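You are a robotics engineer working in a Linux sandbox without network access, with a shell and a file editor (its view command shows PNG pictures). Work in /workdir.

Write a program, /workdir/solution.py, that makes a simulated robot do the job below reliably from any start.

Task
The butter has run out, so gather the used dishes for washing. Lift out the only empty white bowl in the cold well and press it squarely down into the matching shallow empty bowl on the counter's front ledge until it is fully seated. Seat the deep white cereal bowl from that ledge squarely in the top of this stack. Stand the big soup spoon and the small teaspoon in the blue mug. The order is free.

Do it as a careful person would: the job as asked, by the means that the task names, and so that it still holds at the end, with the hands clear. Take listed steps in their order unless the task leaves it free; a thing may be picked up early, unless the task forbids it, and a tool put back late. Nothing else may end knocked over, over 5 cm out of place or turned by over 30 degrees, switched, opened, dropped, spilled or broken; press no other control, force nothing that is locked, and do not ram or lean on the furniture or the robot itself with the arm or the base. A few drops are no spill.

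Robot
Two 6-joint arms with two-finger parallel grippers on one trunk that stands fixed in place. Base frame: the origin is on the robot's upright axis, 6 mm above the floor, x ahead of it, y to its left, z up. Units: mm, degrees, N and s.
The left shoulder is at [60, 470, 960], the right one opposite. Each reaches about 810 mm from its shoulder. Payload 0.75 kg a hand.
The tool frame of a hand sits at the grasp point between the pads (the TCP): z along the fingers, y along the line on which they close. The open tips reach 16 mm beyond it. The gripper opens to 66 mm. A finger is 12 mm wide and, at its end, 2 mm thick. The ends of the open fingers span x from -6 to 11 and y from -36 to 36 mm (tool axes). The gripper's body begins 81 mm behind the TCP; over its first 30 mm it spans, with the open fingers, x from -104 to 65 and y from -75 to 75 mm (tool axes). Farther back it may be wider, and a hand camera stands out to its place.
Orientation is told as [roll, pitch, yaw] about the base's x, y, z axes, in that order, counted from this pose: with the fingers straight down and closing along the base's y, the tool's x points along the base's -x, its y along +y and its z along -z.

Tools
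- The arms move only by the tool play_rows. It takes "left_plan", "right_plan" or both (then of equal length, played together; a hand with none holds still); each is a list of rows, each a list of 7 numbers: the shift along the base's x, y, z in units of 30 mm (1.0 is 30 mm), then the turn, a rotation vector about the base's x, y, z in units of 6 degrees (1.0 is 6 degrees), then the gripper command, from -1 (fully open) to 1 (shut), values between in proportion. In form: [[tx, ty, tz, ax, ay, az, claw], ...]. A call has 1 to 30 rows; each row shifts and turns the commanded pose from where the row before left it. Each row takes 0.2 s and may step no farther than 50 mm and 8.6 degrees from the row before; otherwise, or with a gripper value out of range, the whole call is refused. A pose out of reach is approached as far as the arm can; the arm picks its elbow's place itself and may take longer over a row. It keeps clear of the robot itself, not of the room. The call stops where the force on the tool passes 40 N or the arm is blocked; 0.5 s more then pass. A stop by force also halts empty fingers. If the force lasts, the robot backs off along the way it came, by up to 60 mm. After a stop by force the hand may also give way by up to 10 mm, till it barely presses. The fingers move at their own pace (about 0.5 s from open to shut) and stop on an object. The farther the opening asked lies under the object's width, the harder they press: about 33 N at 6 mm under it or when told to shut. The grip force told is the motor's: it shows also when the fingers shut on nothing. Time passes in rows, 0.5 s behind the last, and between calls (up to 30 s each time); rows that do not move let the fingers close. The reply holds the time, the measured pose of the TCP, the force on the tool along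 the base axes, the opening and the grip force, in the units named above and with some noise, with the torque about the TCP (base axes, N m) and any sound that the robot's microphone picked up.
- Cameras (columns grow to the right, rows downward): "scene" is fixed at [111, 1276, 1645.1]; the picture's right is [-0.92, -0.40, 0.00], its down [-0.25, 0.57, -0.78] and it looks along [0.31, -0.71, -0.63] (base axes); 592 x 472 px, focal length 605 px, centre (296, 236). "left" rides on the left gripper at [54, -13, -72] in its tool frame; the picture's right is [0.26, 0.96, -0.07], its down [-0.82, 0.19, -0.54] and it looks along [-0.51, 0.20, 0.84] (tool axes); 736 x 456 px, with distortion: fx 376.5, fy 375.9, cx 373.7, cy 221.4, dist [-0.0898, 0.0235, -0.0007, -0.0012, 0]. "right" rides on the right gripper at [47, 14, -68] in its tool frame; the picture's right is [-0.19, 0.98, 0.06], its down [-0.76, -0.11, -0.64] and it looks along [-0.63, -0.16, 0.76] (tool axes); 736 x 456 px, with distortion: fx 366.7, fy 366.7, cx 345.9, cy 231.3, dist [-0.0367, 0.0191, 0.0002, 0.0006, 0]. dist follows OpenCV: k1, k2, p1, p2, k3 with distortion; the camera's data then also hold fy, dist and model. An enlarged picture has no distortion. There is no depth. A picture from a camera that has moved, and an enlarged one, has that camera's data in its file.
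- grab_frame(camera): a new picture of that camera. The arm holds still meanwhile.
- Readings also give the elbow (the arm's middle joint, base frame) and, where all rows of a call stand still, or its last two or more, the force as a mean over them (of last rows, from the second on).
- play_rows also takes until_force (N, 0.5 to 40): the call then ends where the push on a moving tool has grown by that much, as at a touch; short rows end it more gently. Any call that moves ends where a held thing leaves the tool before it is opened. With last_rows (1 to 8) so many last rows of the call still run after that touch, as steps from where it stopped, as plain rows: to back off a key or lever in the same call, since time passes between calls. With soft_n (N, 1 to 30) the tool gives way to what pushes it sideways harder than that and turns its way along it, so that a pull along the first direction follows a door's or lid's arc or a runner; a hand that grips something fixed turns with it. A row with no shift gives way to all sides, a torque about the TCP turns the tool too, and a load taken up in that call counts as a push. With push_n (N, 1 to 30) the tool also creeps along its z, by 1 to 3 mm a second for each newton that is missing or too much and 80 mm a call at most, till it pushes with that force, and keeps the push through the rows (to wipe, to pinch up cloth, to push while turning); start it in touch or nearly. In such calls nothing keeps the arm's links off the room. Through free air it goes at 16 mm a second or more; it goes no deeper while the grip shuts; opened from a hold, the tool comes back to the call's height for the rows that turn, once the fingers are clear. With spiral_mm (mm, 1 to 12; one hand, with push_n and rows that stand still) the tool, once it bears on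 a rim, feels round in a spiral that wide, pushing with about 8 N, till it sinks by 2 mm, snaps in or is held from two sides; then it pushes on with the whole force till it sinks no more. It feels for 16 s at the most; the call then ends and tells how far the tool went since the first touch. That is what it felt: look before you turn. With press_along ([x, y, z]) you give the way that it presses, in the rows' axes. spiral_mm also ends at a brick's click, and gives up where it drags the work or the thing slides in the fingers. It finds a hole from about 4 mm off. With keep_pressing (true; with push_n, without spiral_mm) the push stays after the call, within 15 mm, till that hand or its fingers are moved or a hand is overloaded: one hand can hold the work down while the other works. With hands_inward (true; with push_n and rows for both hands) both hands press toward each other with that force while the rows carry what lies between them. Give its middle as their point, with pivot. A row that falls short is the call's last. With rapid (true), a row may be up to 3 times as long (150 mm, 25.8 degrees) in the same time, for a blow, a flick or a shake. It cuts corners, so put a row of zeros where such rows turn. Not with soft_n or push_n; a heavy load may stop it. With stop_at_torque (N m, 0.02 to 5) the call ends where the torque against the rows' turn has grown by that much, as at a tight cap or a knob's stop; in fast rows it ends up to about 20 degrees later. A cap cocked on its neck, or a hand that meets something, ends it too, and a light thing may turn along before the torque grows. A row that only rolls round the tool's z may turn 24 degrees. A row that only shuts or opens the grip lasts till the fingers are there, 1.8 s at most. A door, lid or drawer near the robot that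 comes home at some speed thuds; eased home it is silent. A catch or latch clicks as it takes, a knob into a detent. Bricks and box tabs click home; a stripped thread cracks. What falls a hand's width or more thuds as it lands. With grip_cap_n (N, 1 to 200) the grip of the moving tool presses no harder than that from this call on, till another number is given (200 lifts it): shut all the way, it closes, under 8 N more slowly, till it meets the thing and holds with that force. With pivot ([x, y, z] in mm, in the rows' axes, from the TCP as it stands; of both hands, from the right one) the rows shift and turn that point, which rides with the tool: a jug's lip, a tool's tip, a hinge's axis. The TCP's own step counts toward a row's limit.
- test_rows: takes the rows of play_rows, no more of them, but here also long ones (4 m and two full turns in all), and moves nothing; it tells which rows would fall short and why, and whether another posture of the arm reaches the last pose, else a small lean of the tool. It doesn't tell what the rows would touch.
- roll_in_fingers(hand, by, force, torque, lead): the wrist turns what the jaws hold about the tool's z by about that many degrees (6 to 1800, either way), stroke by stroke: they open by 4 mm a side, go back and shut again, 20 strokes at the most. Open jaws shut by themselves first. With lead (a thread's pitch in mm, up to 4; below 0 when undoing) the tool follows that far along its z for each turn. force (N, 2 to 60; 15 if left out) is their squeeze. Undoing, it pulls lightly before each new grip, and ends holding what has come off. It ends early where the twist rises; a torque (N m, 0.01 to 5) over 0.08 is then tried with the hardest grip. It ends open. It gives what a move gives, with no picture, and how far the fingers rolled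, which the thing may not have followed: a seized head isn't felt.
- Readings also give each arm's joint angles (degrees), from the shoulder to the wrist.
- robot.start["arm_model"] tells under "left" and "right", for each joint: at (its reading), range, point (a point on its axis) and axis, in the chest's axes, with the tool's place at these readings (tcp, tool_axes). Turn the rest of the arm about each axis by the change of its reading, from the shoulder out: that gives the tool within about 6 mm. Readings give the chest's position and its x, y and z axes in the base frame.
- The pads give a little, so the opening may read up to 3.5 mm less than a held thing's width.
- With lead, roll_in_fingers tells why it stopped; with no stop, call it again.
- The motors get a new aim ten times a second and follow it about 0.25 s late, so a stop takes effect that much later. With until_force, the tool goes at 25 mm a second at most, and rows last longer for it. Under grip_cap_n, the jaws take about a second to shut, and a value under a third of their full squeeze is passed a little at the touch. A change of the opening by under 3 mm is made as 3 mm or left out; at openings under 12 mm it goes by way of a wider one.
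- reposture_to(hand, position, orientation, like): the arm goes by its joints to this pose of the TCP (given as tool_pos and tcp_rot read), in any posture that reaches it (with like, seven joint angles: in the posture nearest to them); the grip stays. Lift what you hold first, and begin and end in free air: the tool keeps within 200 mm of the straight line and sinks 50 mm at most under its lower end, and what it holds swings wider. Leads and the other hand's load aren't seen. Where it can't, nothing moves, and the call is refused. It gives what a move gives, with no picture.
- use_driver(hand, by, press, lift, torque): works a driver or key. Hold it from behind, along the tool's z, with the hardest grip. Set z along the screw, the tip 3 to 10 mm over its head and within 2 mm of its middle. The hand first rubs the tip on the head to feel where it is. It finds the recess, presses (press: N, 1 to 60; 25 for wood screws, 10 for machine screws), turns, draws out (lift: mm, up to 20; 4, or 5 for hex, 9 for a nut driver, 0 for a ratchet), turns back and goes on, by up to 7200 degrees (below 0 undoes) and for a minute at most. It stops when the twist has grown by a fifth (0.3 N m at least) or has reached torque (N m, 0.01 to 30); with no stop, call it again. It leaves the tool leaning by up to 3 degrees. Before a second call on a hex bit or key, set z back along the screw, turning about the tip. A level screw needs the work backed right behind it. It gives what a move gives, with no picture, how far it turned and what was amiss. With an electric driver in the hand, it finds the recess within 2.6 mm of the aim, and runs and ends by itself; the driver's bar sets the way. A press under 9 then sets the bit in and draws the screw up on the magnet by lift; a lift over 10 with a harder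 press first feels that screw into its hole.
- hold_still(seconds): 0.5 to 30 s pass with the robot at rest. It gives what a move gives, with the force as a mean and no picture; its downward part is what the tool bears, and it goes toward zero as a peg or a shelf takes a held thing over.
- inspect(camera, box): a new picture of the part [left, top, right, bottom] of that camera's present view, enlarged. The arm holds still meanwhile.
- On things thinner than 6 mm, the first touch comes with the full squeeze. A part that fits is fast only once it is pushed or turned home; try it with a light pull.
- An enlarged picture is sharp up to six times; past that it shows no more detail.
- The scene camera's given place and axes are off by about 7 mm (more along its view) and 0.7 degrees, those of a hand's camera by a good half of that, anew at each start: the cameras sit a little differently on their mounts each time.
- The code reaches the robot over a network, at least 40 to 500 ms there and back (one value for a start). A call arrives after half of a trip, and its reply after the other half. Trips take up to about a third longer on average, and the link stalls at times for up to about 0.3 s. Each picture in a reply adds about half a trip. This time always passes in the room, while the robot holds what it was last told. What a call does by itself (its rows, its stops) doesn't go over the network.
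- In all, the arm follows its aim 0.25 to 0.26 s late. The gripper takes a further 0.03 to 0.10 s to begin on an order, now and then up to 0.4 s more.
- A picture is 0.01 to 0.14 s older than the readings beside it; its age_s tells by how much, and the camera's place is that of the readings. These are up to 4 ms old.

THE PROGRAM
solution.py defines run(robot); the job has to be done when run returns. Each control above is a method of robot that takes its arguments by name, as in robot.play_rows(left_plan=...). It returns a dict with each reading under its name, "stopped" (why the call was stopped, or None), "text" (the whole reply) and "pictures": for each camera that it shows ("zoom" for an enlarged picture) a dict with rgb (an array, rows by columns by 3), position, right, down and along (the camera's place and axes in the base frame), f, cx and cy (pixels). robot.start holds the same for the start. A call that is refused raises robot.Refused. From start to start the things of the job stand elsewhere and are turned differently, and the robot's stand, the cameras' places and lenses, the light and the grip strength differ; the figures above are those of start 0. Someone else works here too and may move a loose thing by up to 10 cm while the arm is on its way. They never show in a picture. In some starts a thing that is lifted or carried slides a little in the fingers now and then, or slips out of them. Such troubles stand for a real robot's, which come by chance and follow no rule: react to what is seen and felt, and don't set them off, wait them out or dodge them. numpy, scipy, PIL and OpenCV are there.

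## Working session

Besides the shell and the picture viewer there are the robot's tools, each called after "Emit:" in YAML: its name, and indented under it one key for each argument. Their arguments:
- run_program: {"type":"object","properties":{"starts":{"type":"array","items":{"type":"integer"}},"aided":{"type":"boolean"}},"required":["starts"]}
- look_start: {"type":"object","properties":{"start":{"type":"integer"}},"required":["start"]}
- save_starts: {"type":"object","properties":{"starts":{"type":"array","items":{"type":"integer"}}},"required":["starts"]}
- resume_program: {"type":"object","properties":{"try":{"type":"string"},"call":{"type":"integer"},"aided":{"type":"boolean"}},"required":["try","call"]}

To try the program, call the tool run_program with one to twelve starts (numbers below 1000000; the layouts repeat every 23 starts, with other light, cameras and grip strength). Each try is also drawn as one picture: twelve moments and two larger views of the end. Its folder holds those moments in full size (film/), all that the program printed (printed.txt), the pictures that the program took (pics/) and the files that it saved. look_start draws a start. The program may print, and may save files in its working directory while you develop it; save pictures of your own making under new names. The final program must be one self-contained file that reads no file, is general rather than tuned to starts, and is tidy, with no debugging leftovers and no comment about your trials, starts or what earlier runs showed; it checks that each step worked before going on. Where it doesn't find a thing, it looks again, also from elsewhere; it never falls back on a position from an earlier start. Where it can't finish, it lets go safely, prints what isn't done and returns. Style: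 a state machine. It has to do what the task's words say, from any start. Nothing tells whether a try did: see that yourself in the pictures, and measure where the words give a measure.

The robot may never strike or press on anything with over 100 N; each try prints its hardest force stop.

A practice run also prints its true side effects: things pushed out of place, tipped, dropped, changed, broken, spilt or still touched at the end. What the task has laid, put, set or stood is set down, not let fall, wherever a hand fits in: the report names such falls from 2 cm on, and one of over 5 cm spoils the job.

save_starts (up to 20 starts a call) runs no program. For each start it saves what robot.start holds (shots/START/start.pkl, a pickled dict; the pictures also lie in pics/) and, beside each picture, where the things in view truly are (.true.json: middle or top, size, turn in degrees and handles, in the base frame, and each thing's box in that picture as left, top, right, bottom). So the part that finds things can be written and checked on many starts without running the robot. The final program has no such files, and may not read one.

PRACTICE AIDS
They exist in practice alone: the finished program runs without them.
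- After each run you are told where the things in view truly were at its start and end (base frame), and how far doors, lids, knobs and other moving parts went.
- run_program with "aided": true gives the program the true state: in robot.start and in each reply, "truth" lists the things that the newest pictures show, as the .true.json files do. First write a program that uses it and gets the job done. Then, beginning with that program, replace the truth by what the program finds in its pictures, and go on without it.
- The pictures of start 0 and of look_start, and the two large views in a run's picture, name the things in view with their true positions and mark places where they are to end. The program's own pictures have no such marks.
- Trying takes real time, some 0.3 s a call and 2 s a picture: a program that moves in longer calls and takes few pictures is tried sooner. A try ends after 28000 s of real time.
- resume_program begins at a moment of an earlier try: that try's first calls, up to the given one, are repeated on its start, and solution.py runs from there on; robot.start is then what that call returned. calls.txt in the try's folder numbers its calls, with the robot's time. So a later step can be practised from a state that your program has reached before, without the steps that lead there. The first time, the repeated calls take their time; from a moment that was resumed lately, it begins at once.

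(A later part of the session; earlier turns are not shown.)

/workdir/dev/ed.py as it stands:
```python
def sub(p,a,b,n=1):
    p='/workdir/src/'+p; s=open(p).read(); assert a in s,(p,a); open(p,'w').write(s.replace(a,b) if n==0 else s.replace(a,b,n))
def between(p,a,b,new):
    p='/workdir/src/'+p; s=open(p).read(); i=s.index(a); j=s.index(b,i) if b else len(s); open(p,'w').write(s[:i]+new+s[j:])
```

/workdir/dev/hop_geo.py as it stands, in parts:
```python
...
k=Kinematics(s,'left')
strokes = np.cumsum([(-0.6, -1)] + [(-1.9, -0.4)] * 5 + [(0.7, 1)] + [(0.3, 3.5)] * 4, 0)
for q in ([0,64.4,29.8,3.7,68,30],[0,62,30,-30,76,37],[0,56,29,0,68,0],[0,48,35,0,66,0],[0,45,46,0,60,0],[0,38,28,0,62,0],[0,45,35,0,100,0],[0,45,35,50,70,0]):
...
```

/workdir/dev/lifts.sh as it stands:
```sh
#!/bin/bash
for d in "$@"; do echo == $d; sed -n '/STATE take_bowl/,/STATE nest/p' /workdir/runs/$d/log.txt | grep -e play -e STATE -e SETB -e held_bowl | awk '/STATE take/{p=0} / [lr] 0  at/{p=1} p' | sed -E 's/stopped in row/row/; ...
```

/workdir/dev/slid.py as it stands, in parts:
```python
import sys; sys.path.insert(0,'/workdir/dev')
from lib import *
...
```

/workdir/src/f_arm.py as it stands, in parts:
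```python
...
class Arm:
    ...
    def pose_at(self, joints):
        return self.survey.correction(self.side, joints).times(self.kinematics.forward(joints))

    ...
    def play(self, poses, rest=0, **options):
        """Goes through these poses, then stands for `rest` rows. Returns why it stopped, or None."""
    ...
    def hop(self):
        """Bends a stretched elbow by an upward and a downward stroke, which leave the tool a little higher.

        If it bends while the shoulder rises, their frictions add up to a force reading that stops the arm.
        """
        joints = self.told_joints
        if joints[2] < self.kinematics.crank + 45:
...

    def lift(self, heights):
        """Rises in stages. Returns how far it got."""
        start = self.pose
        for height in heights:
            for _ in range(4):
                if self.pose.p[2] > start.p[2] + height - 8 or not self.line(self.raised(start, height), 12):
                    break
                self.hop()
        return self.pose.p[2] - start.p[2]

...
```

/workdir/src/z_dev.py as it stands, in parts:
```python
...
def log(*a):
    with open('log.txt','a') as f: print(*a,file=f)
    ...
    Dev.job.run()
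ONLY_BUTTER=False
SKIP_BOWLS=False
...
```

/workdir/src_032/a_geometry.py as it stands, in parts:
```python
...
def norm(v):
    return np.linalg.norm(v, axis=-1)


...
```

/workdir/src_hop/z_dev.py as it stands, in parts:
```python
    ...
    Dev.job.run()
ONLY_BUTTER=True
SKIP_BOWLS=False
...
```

Emit:
run_program:
  starts: [96,89,77,88]
  aided: true

```text
start 96: the program ran to its end; ended at 121 s after 79 calls; force stops 4, the hardest at 40 N; side effects: none; picture: runs/034_start96/film.png
truly, at the start (base frame, mm): butter bowl middle [715.0, 315.0, 800.0], turned -91.0 degrees; spare bowl top [500.0, 294.0, 915.0], turned -97.0 degrees; cereal bowl middle [518.0, 474.0, 943.0], turned 100.0 degrees; butter bowl top [715.0, 315.0, 781.0], turned -91.0 degrees; soup spoon middle [368.0, 107.0, 919.0], turned 78.0 degrees; mug top [523.0, 62.0, 916.0], turned 82.0 degrees; teaspoon middle [543.0, -170.0, 917.0], turned 108.0 degrees; spare bowl middle [500.0, 294.0, 934.0], turned -97.0 degrees; mug middle [525.0, 80.0, 957.0], turned 82.0 degrees; fridge switch middle [318.0, 93.0, 802.0], turned to 10.0 degrees (shut -10.0, open 10.0); glass cupboard drawer middle [486.0, -531.0, 789.0], slid to 0.0 (shut 0.0, open 475.0); cold well thermostat middle [343.0, 527.0, 800.0], turned to -25.0 degrees (shut -75.0, open 75.0)
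truly, at the end (base frame, mm): butter bowl middle [500.0, 295.0, 944.0], turned -35.0 degrees; cereal bowl middle [518.0, 474.0, 943.0], turned 100.0 degrees; butter bowl top [500.0, 295.0, 925.0], turned -35.0 degrees; soup spoon middle [368.0, 107.0, 919.0], turned 78.0 degrees; mug top [523.0, 62.0, 916.0], turned 82.0 degrees; teaspoon middle [543.0, -170.0, 917.0], turned 108.0 degrees; spare bowl middle [500.0, 294.0, 934.0], turned -97.0 degrees; glass cupboard drawer middle [486.0, -531.0, 789.0], slid to 0.0 (shut 0.0, open 475.0)
truly, parts that move: fridge switch turns from -10 (shut) to 10 (open) degrees: 10 at the start, 10 to 10 on the way, 10 at the end; glass cupboard drawer slides from 0 (shut) to 475 (open) mm: 0 at the start, 0 to 0 on the way, 0 at the end; cold well thermostat turns from -75 (shut) to 75 (open) degrees: -25 at the start, -25 to -25 on the way, -25 at the end; cooling switch turns from -10 (shut) to 10 (open) degrees: 10 at the start, 10 to 10 on the way, 10 at the end
All done.

start 89: the program ran to its end; ended at 108 s after 75 calls; force stops 3, the hardest at 40 N; side effects: none; picture: runs/034_start89/film.png
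truly, at the start (base frame, mm): butter bowl middle [608.0, 589.0, 799.0], turned -89.0 degrees; spare bowl top [404.0, 543.0, 914.0], turned -87.0 degrees; cereal bowl middle [410.0, 727.0, 942.0], turned 173.0 degrees; butter bowl top [608.0, 589.0, 780.0], turned -89.0 degrees; soup spoon middle [319.0, 357.0, 917.0], turned 73.0 degrees; teaspoon middle [339.0, 189.0, 915.0], turned -95.0 degrees; mug middle [436.0, 314.0, 955.0], turned -108.0 degrees; spare bowl middle [404.0, 543.0, 933.0], turned -87.0 degrees; tumbler middle [574.0, -659.0, 957.0], turned -85.0 degrees; mug middle [651.0, -492.0, 955.0], turned -105.0 degrees; foil lid middle [572.0, 394.0, 835.0], its own corners [[544.0, 387.0, 837.0], [584.0, 366.0, 844.0], [600.0, 400.0, 834.0], [561.0, 419.0, 827.0]], 100% lying open; foil lid middle [588.0, 437.0, 839.0], its own corners [[564.0, 434.0, 824.0], [581.0, 419.0, 864.0], [613.0, 441.0, 855.0], [595.0, 454.0, 817.0]], 64% lying open; cream cheese portion middle [592.0, 431.0, 835.0], turned -38.0 degrees; foil lid middle [601.0, 399.0, 836.0], its own corners [[592.0, 383.0, 858.0], [612.0, 423.0, 852.0], [611.0, 415.0, 814.0], [591.0, 377.0, 821.0]], 21% lying open; cream cheese portion middle [609.0, 395.0, 836.0], turned 62.0 degrees; foil lid middle [585.0, 467.0, 833.0], its own corners [[563.0, 485.0, 827.0], [572.0, 440.0, 824.0], [607.0, 450.0, 840.0], [596.0, 492.0, 842.0]], 100% lying open
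truly, at the end (base frame, mm): butter bowl middle [405.0, 543.0, 943.0], turned -32.0 degrees; spare bowl top [405.0, 543.0, 914.0], turned -87.0 degrees; cereal bowl middle [410.0, 727.0, 942.0], turned 173.0 degrees; butter bowl top [405.0, 543.0, 924.0], turned -32.0 degrees; soup spoon middle [319.0, 357.0, 917.0], turned 73.0 degrees; teaspoon middle [339.0, 189.0, 915.0], turned -95.0 degrees; spare bowl middle [405.0, 543.0, 933.0], turned -87.0 degrees; mug middle [436.0, 314.0, 955.0], turned -108.0 degrees; tumbler middle [574.0, -659.0, 957.0], turned -85.0 degrees; mug middle [651.0, -492.0, 955.0], turned -105.0 degrees; foil lid middle [572.0, 394.0, 835.0], its own corners [[544.0, 387.0, 837.0], [584.0, 366.0, 844.0], [600.0, 400.0, 834.0], [561.0, 419.0, 827.0]], 100% lying open; foil lid middle [588.0, 437.0, 839.0], its own corners [[564.0, 434.0, 824.0], [581.0, 419.0, 863.0], [613.0, 441.0, 854.0], [595.0, 455.0, 817.0]], 64% lying open; foil lid middle [585.0, 467.0, 833.0], its own corners [[563.0, 485.0, 827.0], [572.0, 440.0, 824.0], [607.0, 450.0, 840.0], [596.0, 492.0, 842.0]], 100% lying open; cream cheese portion middle [592.0, 431.0, 835.0], turned -39.0 degrees; cream cheese portion middle [588.0, 468.0, 826.0], turned -76.0 degrees; foil lid middle [601.0, 399.0, 836.0], its own corners [[592.0, 383.0, 858.0], [612.0, 423.0, 852.0], [611.0, 415.0, 814.0], [591.0, 377.0, 821.0]], 22% lying open
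truly, parts that move: cold well thermostat turns from -75 (shut) to 75 (open) degrees: -25 at the start, -25 to -25 on the way, -25 at the end
All done.

start 77: the program ran to its end; ended at 105 s after 76 calls; force stops 2, the hardest at 40 N; side effects: none; picture: runs/034_start77/film.png
truly, at the start (base frame, mm): butter bowl middle [707.0, 335.0, 781.0], turned -89.0 degrees; spare bowl top [506.0, 290.0, 896.0], turned -90.0 degrees; cereal bowl middle [536.0, 475.0, 924.0], turned -101.0 degrees; butter bowl top [707.0, 335.0, 762.0], turned -89.0 degrees; soup spoon middle [517.0, -135.0, 899.0], turned 77.0 degrees; teaspoon middle [379.0, 11.0, 897.0], turned -81.0 degrees; spare bowl middle [506.0, 290.0, 915.0], turned -90.0 degrees; mug middle [539.0, 134.0, 937.0], turned -105.0 degrees; cold well thermostat middle [344.0, 539.0, 780.0], turned to -25.0 degrees (shut -75.0, open 75.0); kitchen scale tare button middle [640.0, -454.0, 909.0], slid to -0.0 (shut 0.0, open 2.0); foil lid middle [678.0, 213.0, 815.0], its own corners [[659.0, 234.0, 809.0], [662.0, 189.0, 806.0], [698.0, 193.0, 822.0], [693.0, 236.0, 824.0]], 100% lying open; foil lid middle [678.0, 183.0, 822.0], its own corners [[653.0, 184.0, 806.0], [668.0, 166.0, 846.0], [702.0, 183.0, 837.0], [687.0, 199.0, 799.0]], 64% lying open; cream cheese portion middle [682.0, 214.0, 808.0], turned -84.0 degrees; glass cupboard drawer middle [498.0, -518.0, 770.0], slid to 0.0 (shut 0.0, open 475.0); foil lid middle [655.0, 142.0, 817.0], its own corners [[627.0, 140.0, 819.0], [663.0, 114.0, 827.0], [684.0, 145.0, 816.0], [648.0, 169.0, 809.0]], 100% lying open
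truly, at the end (base frame, mm): butter bowl middle [500.0, 293.0, 924.0], turned -22.0 degrees; spare bowl top [501.0, 293.0, 896.0], turned -85.0 degrees; cereal bowl middle [536.0, 475.0, 924.0], turned -101.0 degrees; butter bowl top [500.0, 293.0, 906.0], turned -22.0 degrees; soup spoon middle [517.0, -135.0, 899.0], turned 77.0 degrees; teaspoon middle [379.0, 11.0, 897.0], turned -81.0 degrees; spare bowl middle [501.0, 293.0, 915.0], turned -85.0 degrees; kitchen scale tare button middle [640.0, -454.0, 909.0], slid to -0.0 (shut 0.0, open 2.0); glass cupboard drawer middle [498.0, -518.0, 770.0], slid to 0.0 (shut 0.0, open 475.0)
truly, parts that move: cold well thermostat turns from -75 (shut) to 75 (open) degrees: -25 at the start, -25 to -25 on the way, -25 at the end; kitchen scale tare button slides from 0 (shut) to 2 (open) mm: -0 at the start, -0 to -0 on the way, -0 at the end; glass cupboard drawer slides from 0 (shut) to 475 (open) mm: 0 at the start, 0 to 0 on the way, 0 at the end
All done.

start 88: the program ran to its end; ended at 183 s after 95 calls; force stops 5, the hardest at 40 N; side effects: none; picture: runs/034_start88/film.png
truly, at the start (base frame, mm): butter bowl middle [690.0, 643.0, 797.0], turned -87.0 degrees; spare bowl top [518.0, 607.0, 912.0], turned -78.0 degrees; cereal bowl middle [508.0, 803.0, 940.0], turned -88.0 degrees; butter bowl top [690.0, 643.0, 778.0], turned -87.0 degrees; soup spoon middle [341.0, 442.0, 916.0], turned -92.0 degrees; teaspoon middle [452.0, 169.0, 913.0], turned -78.0 degrees; mug middle [503.0, 425.0, 954.0], turned 172.0 degrees; spare bowl middle [518.0, 607.0, 931.0], turned -78.0 degrees; tumbler middle [506.0, -586.0, 949.0], turned -93.0 degrees; fridge switch middle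 [311.0, 415.0, 799.0], turned to 10.0 degrees (shut -10.0, open 10.0); fridge thermostat middle [299.0, 330.0, 796.0], turned to -25.0 degrees (shut -75.0, open 75.0); tumbler middle [501.0, -696.0, 949.0], turned -93.0 degrees; mug middle [604.0, -431.0, 954.0], turned -113.0 degrees; foil lid middle [642.0, 458.0, 834.0], its own corners [[613.0, 455.0, 836.0], [650.0, 429.0, 843.0], [671.0, 460.0, 832.0], [635.0, 484.0, 826.0]], 100% lying open; foil lid middle [664.0, 499.0, 838.0], its own corners [[640.0, 499.0, 823.0], [654.0, 482.0, 862.0], [688.0, 499.0, 853.0], [673.0, 515.0, 816.0]], 64% lying open; orange juice paddle middle [693.0, -666.0, 1081.0], turned to -0.0 degrees (shut 0.0, open 22.0)
truly, at the end (base frame, mm): butter bowl middle [513.0, 608.0, 940.0], turned 7.0 degrees; spare bowl top [513.0, 608.0, 912.0], turned -73.0 degrees; cereal bowl middle [508.0, 803.0, 940.0], turned -88.0 degrees; butter bowl top [513.0, 608.0, 921.0], turned 7.0 degrees; soup spoon middle [341.0, 442.0, 916.0], turned -92.0 degrees; teaspoon middle [452.0, 169.0, 913.0], turned -78.0 degrees; mug middle [503.0, 425.0, 954.0], turned 172.0 degrees; tumbler middle [506.0, -586.0, 949.0], turned -93.0 degrees; spare bowl middle [513.0, 608.0, 931.0], turned -73.0 degrees; tumbler middle [501.0, -696.0, 949.0], turned -93.0 degrees; mug middle [604.0, -431.0, 954.0], turned -113.0 degrees; orange juice paddle middle [693.0, -666.0, 1081.0], turned to -0.0 degrees (shut 0.0, open 22.0)
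truly, parts that move: fridge switch turns from -10 (shut) to 10 (open) degrees: 10 at the start, 10 to 10 on the way, 10 at the end; fridge thermostat turns from -75 (shut) to 75 (open) degrees: -25 at the start, -25 to -25 on the way, -25 at the end; orange juice paddle turns from 0 (shut) to 22 (open) degrees: -0 at the start, -0 to -0 on the way, -0 at the end
Setback: the left hand has lost its hold
All done.
```

```bash
cd /workdir && dev/lifts.sh 034_start96 034_start89 034_start88 034_start77 | cut -c1-90
```

```text
== 034_start96
 32 l 0 at [713 383 829] err F [-7 0 5] bend 23 gap 7 
 33 l 3 at [707 382 843] err [ -5 -0 -10] F [-4 -0 -7] bend 23 gap 4 
 34 l 4 at [711 386 878] err [ -1 2 -10] F [ 1 -0 -10] bend 19 gap 4 
 35 l 6 at [713 386 893] err [ 0 2 -55] F [-5 1 1] bend 20 gap 4 row 3 40 N 
 36 l 11 at [714 385 916] err [-6 -2 -8] F [13 -1 3] bend 15 gap 4 row 6 40 N 
 37 l 3 at [711 385 903] err [ -1 2 -46] F [-30 3 -7] bend 19 gap 4 row 3 40 N 
 38 l 11 at [719 387 919] err [ 1 0 -15] F [35 -3 -1] bend 31 gap 4 
 39 l 3 at [712 383 971] err [-0 -0 22] F [-35 2 -9] bend 20 gap 4 
 40 l 4 at [ 715 384 1009] err [ 1 1 -9] F [ 8 0 -8] bend 14 gap 4 
STATE carry_bowl butter bowl call 40 t 60 cpu 6
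 41 l 14 at [ 705 383 1018] err [271 57 -63] F [-35 4 -13] bend 20 gap 4 row 3 40 N 
 42 l 11 at [ 710 385 1033] err [ 2 -0 -17] F [28 -2 5] bend 32 gap 3 
 43 l 14 at [ 434 323 1099] err [ 0 -2 16] F [15 -8 3] bend 86 gap 3 
 44 l 3 at [ 431 328 1053] err [-2 2 1] F [ 9 -8 3] bend 95 gap 3 
 45 l 1 at [ 434 326 1038] err [0 0 4] F [ 1 -1 4] bend 97 gap 3 
 held_bowl (array([2.2, 1.5, 6]), np.float64(7.0)) stack seen True
STATE nest_bowl butter bowl call 46 t 70 cpu 7
== 034_start89
 42 l 0 at [605 660 821] err F [21 11 10] bend 30 gap 5 
 43 l 3 at [601 658 833] err [ -4 -2 -13] F [10 3 -8] bend 29 gap 4 
 44 l 5 at [605 662 878] err [-0 2 -2] F [ -0 -0 -11] bend 23 gap 4 
 45 l 6 at [606 661 941] err [ 0 1 -0] F [36 18 0] bend 14 gap 4 
 46 l 6 at [604 661 937] err [ -1 1 -73] F [-22 -10 -5] bend 17 gap 4 row 3 40 N 
 47 l 11 at [615 665 941] err [ 0 -0 -17] F [28 13 2] bend 28 gap 4 
 48 l 6 at [614 666 949] err [ 9 5 -62] F [5 3 4] bend 28 gap 3 row 2 40 N 
 49 l 11 at [617 670 961] err [-0 0 -8] F [12 6 3] bend 40 gap 3 
 50 l 5 at [ 605 660 1017] err [ 0 -0 5] F [-31 -16 -13] bend 17 gap 3 
STATE carry_bowl butter bowl call 50 t 69 cpu 6
 51 l 14 at [600 659 998] err [257 66 -77] F [-31 -16 -13] bend 23 gap 3 row 3 40 N 
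 52 l 11 at [ 608 664 1000] err [ 3 1 -17] F [28 14 5] bend 34 gap 3 
 53 l 13 at [ 341 592 1094] err [-0 -1 19] F [13 8 4] bend 95 gap 3 
 54 l 3 at [ 341 592 1049] err [-1 -0 3] F [0 0 4] bend 104 gap 3 
 55 l 2 at [ 342 593 1027] err [-0 -0 -0] F [0 0 5] bend 107 gap 3 
 held_bowl (array([-7.3, 1.5, 5]), np.float64(6.6)) stack seen True
STATE nest_bowl butter bowl call 56 t 79 cpu 7
== 034_start88
 29 l 0 at [742 596 820] err F [16 2 5] bend 10 gap 20 
 30 l 3 at [742 596 849] err [-0 0 3] F [34 5 2] bend 18 gap 11 
 31 l 3 at [740 593 873] err [-2 -3 -7] F [-9 -1 -1] bend 14 gap 0 SLIP
SETBACK Setback('the left hand has lost its hold')
STATE recover butter bowl call 31 t 63 cpu 6
 32 l 5 at [743 593 927] err [2 0 4] F [32 5 -0] bend 17 gap 0 
 33 l 5 at [743 592 977] err [-0 -1 -0] F [23 2 -1] bend 17 gap 0 
 34 l 5 at [ 743 592 1028] err [0 0 1] F [39 5 7] bend 20 gap 0 
STATE find_bowl butter bowl call 34 t 68 cpu 6
 35 l 23 at [ 301 470 1149] err [ 1 0 -10] F [12 0 9] bend 82 gap 0 
 38 l 18 at [ 626 607 1019] err [-0 -0 -1] F [-32 -10 -11] bend 20 gap 65 
 48 l 0 at [715 705 822] err F [-24 -9 5] bend 18 gap 9 
 49 l 3 at [712 703 838] err [-2 -2 -9] F [-4 -1 -6] bend 17 gap 5 
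 50 l 4 at [710 708 858] err [ -5 2 -23] F [-8 -2 1] bend 17 gap 4 row 4 40 N 
 51 l 11 at [713 709 888] err [-2 -5 -5] F [18 7 0] bend 15 gap 4 row 6 40 N 
 52 l 5 at [713 709 894] err [ -2 4 -48] F [18 6 2] bend 16 gap 4 row 3 40 N 
 53 l 11 at [717 712 947] err [-0 -3 16] F [-25 -9 -9] bend 20 gap 4 row 11 40 N 
 54 l 6 at [ 718 705 1017] err [2 0 5] F [ -4 -1 -12] bend 13 gap 4 
STATE carry_bowl butter bowl call 54 t 108 cpu 8
 55 l 17 at [ 705 702 1023] err [256 77 -45] F [-32 -13 -12] bend 23 gap 4 row 4 40 N 
 56 l 11 at [ 703 707 1056] err [ 2 2 -2] F [13 5 4] bend 34 gap 4 
 57 l 17 at [ 450 623 1075] err [ 0 -0 6] F [15 3 0] bend 99 gap 4 
 58 l 2 at [ 448 624 1042] err [-1 -0 3] F [ 2 -1 5] bend 104 gap 4 
 59 l 2 at [ 448 625 1019] err [-0 0 -0] F [ 0 -2 3] bend 107 gap 3 
 held_bowl (array([-2.9, 0.9, 6]), np.float64(7.1)) stack seen True
STATE nest_bowl butter bowl call 60 t 120 cpu 9
== 034_start77
 31 l 0 at [707 403 804] err F [ 5 -1 8] bend 23 gap 7 
 32 l 3 at [703 403 820] err [-3 -0 -8] F [ 0 -1 -8] bend 22 gap 4 
 33 l 4 at [707 407 866] err [0 4 2] F [-15 -0 -7] bend 15 gap 4 
 34 l 5 at [706 403 910] err [ -0 0 -13] F [39 -2 -2] bend 16 gap 4 
 35 l 7 at [704 404 919] err [ -2 0 -74] F [-34 1 -6] bend 19 gap 4 row 5 40 N 
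 36 l 11 at [706 403 964] err [-5 -2 14] F [-2 -1 -2] bend 13 gap 4 row 7 40 N 
 37 l 3 at [709 403 989] err [ 2 -0 -4] F [10 -0 -8] bend 15 gap 4 
STATE carry_bowl butter bowl call 37 t 49 cpu 6
 38 l 14 at [ 441 330 1067] err [-1 1 11] F [14 -7 0] bend 93 gap 4 
 39 l 3 at [ 441 326 1031] err [-1 -2 4] F [-1 -0 4] bend 99 gap 4 
 40 l 2 at [ 442 329 1009] err [-0 1 0] F [-0 -0 3] bend 102 gap 4 
 held_bowl (array([-0.4, 2.6, 1]), np.float64(2.3)) stack seen True
STATE nest_bowl butter bowl call 41 t 55 cpu 7
```

```bash
cd /workdir && python - <<'E'
import sys; sys.path.insert(0,'/workdir/dev')
from ed import *
between('f_arm.py',"            strokes = np.cumsum(","    def lift(",'''            up = [(-0.6, -1)] + [(-1.7, -0.4)] * 5 + [(-1, -0.1), (-0.5, 0.2)]
            down = [(0.5, 1)] + [(0.35, 3.5)] * 4
            self.play([self.pose_at(joints + [0, shoulder, elbow, 0, -elbow, 0])
                       for shoulder, elbow in np.cumsum(up + down, 0)])

''')
sub('z_dev.py',"ONLY_BUTTER=True","ONLY_BUTTER=False")
E
./build.sh && diff src_032/f_arm.py src/f_arm.py
```

```text
2206 solution.py
41d40
<         self.stopped = None  # why the last move was cut short; the next one is then slower
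113,114c112
<             self.stopped = reply["stopped"]
<             if self.stopped:
---
>             if reply["stopped"]:
119,121c117,119
<             if self.stopped:
<                 break
<         return self.stopped
---
>             if reply["stopped"]:
>                 return reply["stopped"]
>         return None
132d129
<             count *= 3 if self.stopped else 1
171a169,180
>     def hop(self):
>         """Bends a stretched elbow by an upward and a downward stroke, which leave the tool a little higher.
> 
>         If it bends while the shoulder rises, their frictions add up to a force reading that stops the arm.
>         """
>         joints = self.told_joints
>         if joints[2] < self.kinematics.crank + 45:
>             up = [(-0.6, -1)] + [(-1.7, -0.4)] * 5 + [(-1, -0.1), (-0.5, 0.2)]
>             down = [(0.5, 1)] + [(0.35, 3.5)] * 4
>             self.play([self.pose_at(joints + [0, shoulder, elbow, 0, -elbow, 0])
>                        for shoulder, elbow in np.cumsum(up + down, 0)])
> 
177c186
<                 if not self.line(self.raised(start, height), 12):
---
>                 if self.pose.p[2] > start.p[2] + height - 8 or not self.line(self.raised(start, height), 12):
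178a188
>                 self.hop()
257c267
<             if not self.play(poses, rest=1):
---
>             if not self.play(poses, rest=1) and norm(self.pose.p - goal.p) < 35:
259a270
>             self.hop()
```

```bash
cd /workdir && cat > dev/arrive.py <<'E'
import glob,re,sys,numpy as np
n=0
for f in sorted(sum((glob.glob(f'/workdir/runs/{r}_*/log.txt') for r in sys.argv[1:]),[])):
    st=''
    for l in open(f):
        if l.startswith('STATE'): st=l.split()[1]
        m=re.search(r'play (\d+) [lr] (\d+) +at \[[^]]*\] err \[([^]]*)\].*bend (-?\d+)',l)
        if m and 'FORCE' not in l and int(m[2])>5:
            n+=1; e=np.array(m[3].split(),float)
            if np.linalg.norm(e)>24: print(f.split('/')[3],st,m[1],m[2],e,'bend',m[4],l.strip()[-30:])
print(n)
E
python dev/arrive.py 021 022 023 032 034
```

```text
021_start64 take_bowl 34 8 [ -3.7  -2.2 -28.6] bend 20 1.9  5.4 -5.5] bend 20 gap 4.3
021_start66 carry_spoon 170 47 [ 0.9 -3.3 71.7] bend 4 -2.2  2.3 -5.3] bend 4 gap 8.5
021_start67 take_bowl 33 6 [  1.9   0.3 -52.2] bend 16 6.6  3.8] bend 16 gap 0.0 SLIP
021_start69 carry_spoon 165 16 [ -97.9  -78.2 -220.2] bend 79 0.5  3. ] bend 79 gap 0.0 SLIP
022_start71 view_spoon 72 14 [ -89.   107.7 -174.5] bend 113 .8 -0.6] bend 113 gap 0.0 SLIP
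023_start76 view_spoon 131 20 [   0.  -259.2 -157.9] bend 53 9.6 -5.6] bend 53 gap 0.0 SLIP
032_start87 take_bowl 33 7 [ -1.9  -1.1 -24.9] bend 20 2   0.5 -10.8] bend 20 gap 3.8
032_start93 take_bowl 35 6 [ 2.7  0.5 28.2] bend 7 .6  -7.3  -4.1] bend 7 gap 4.3
1669
```

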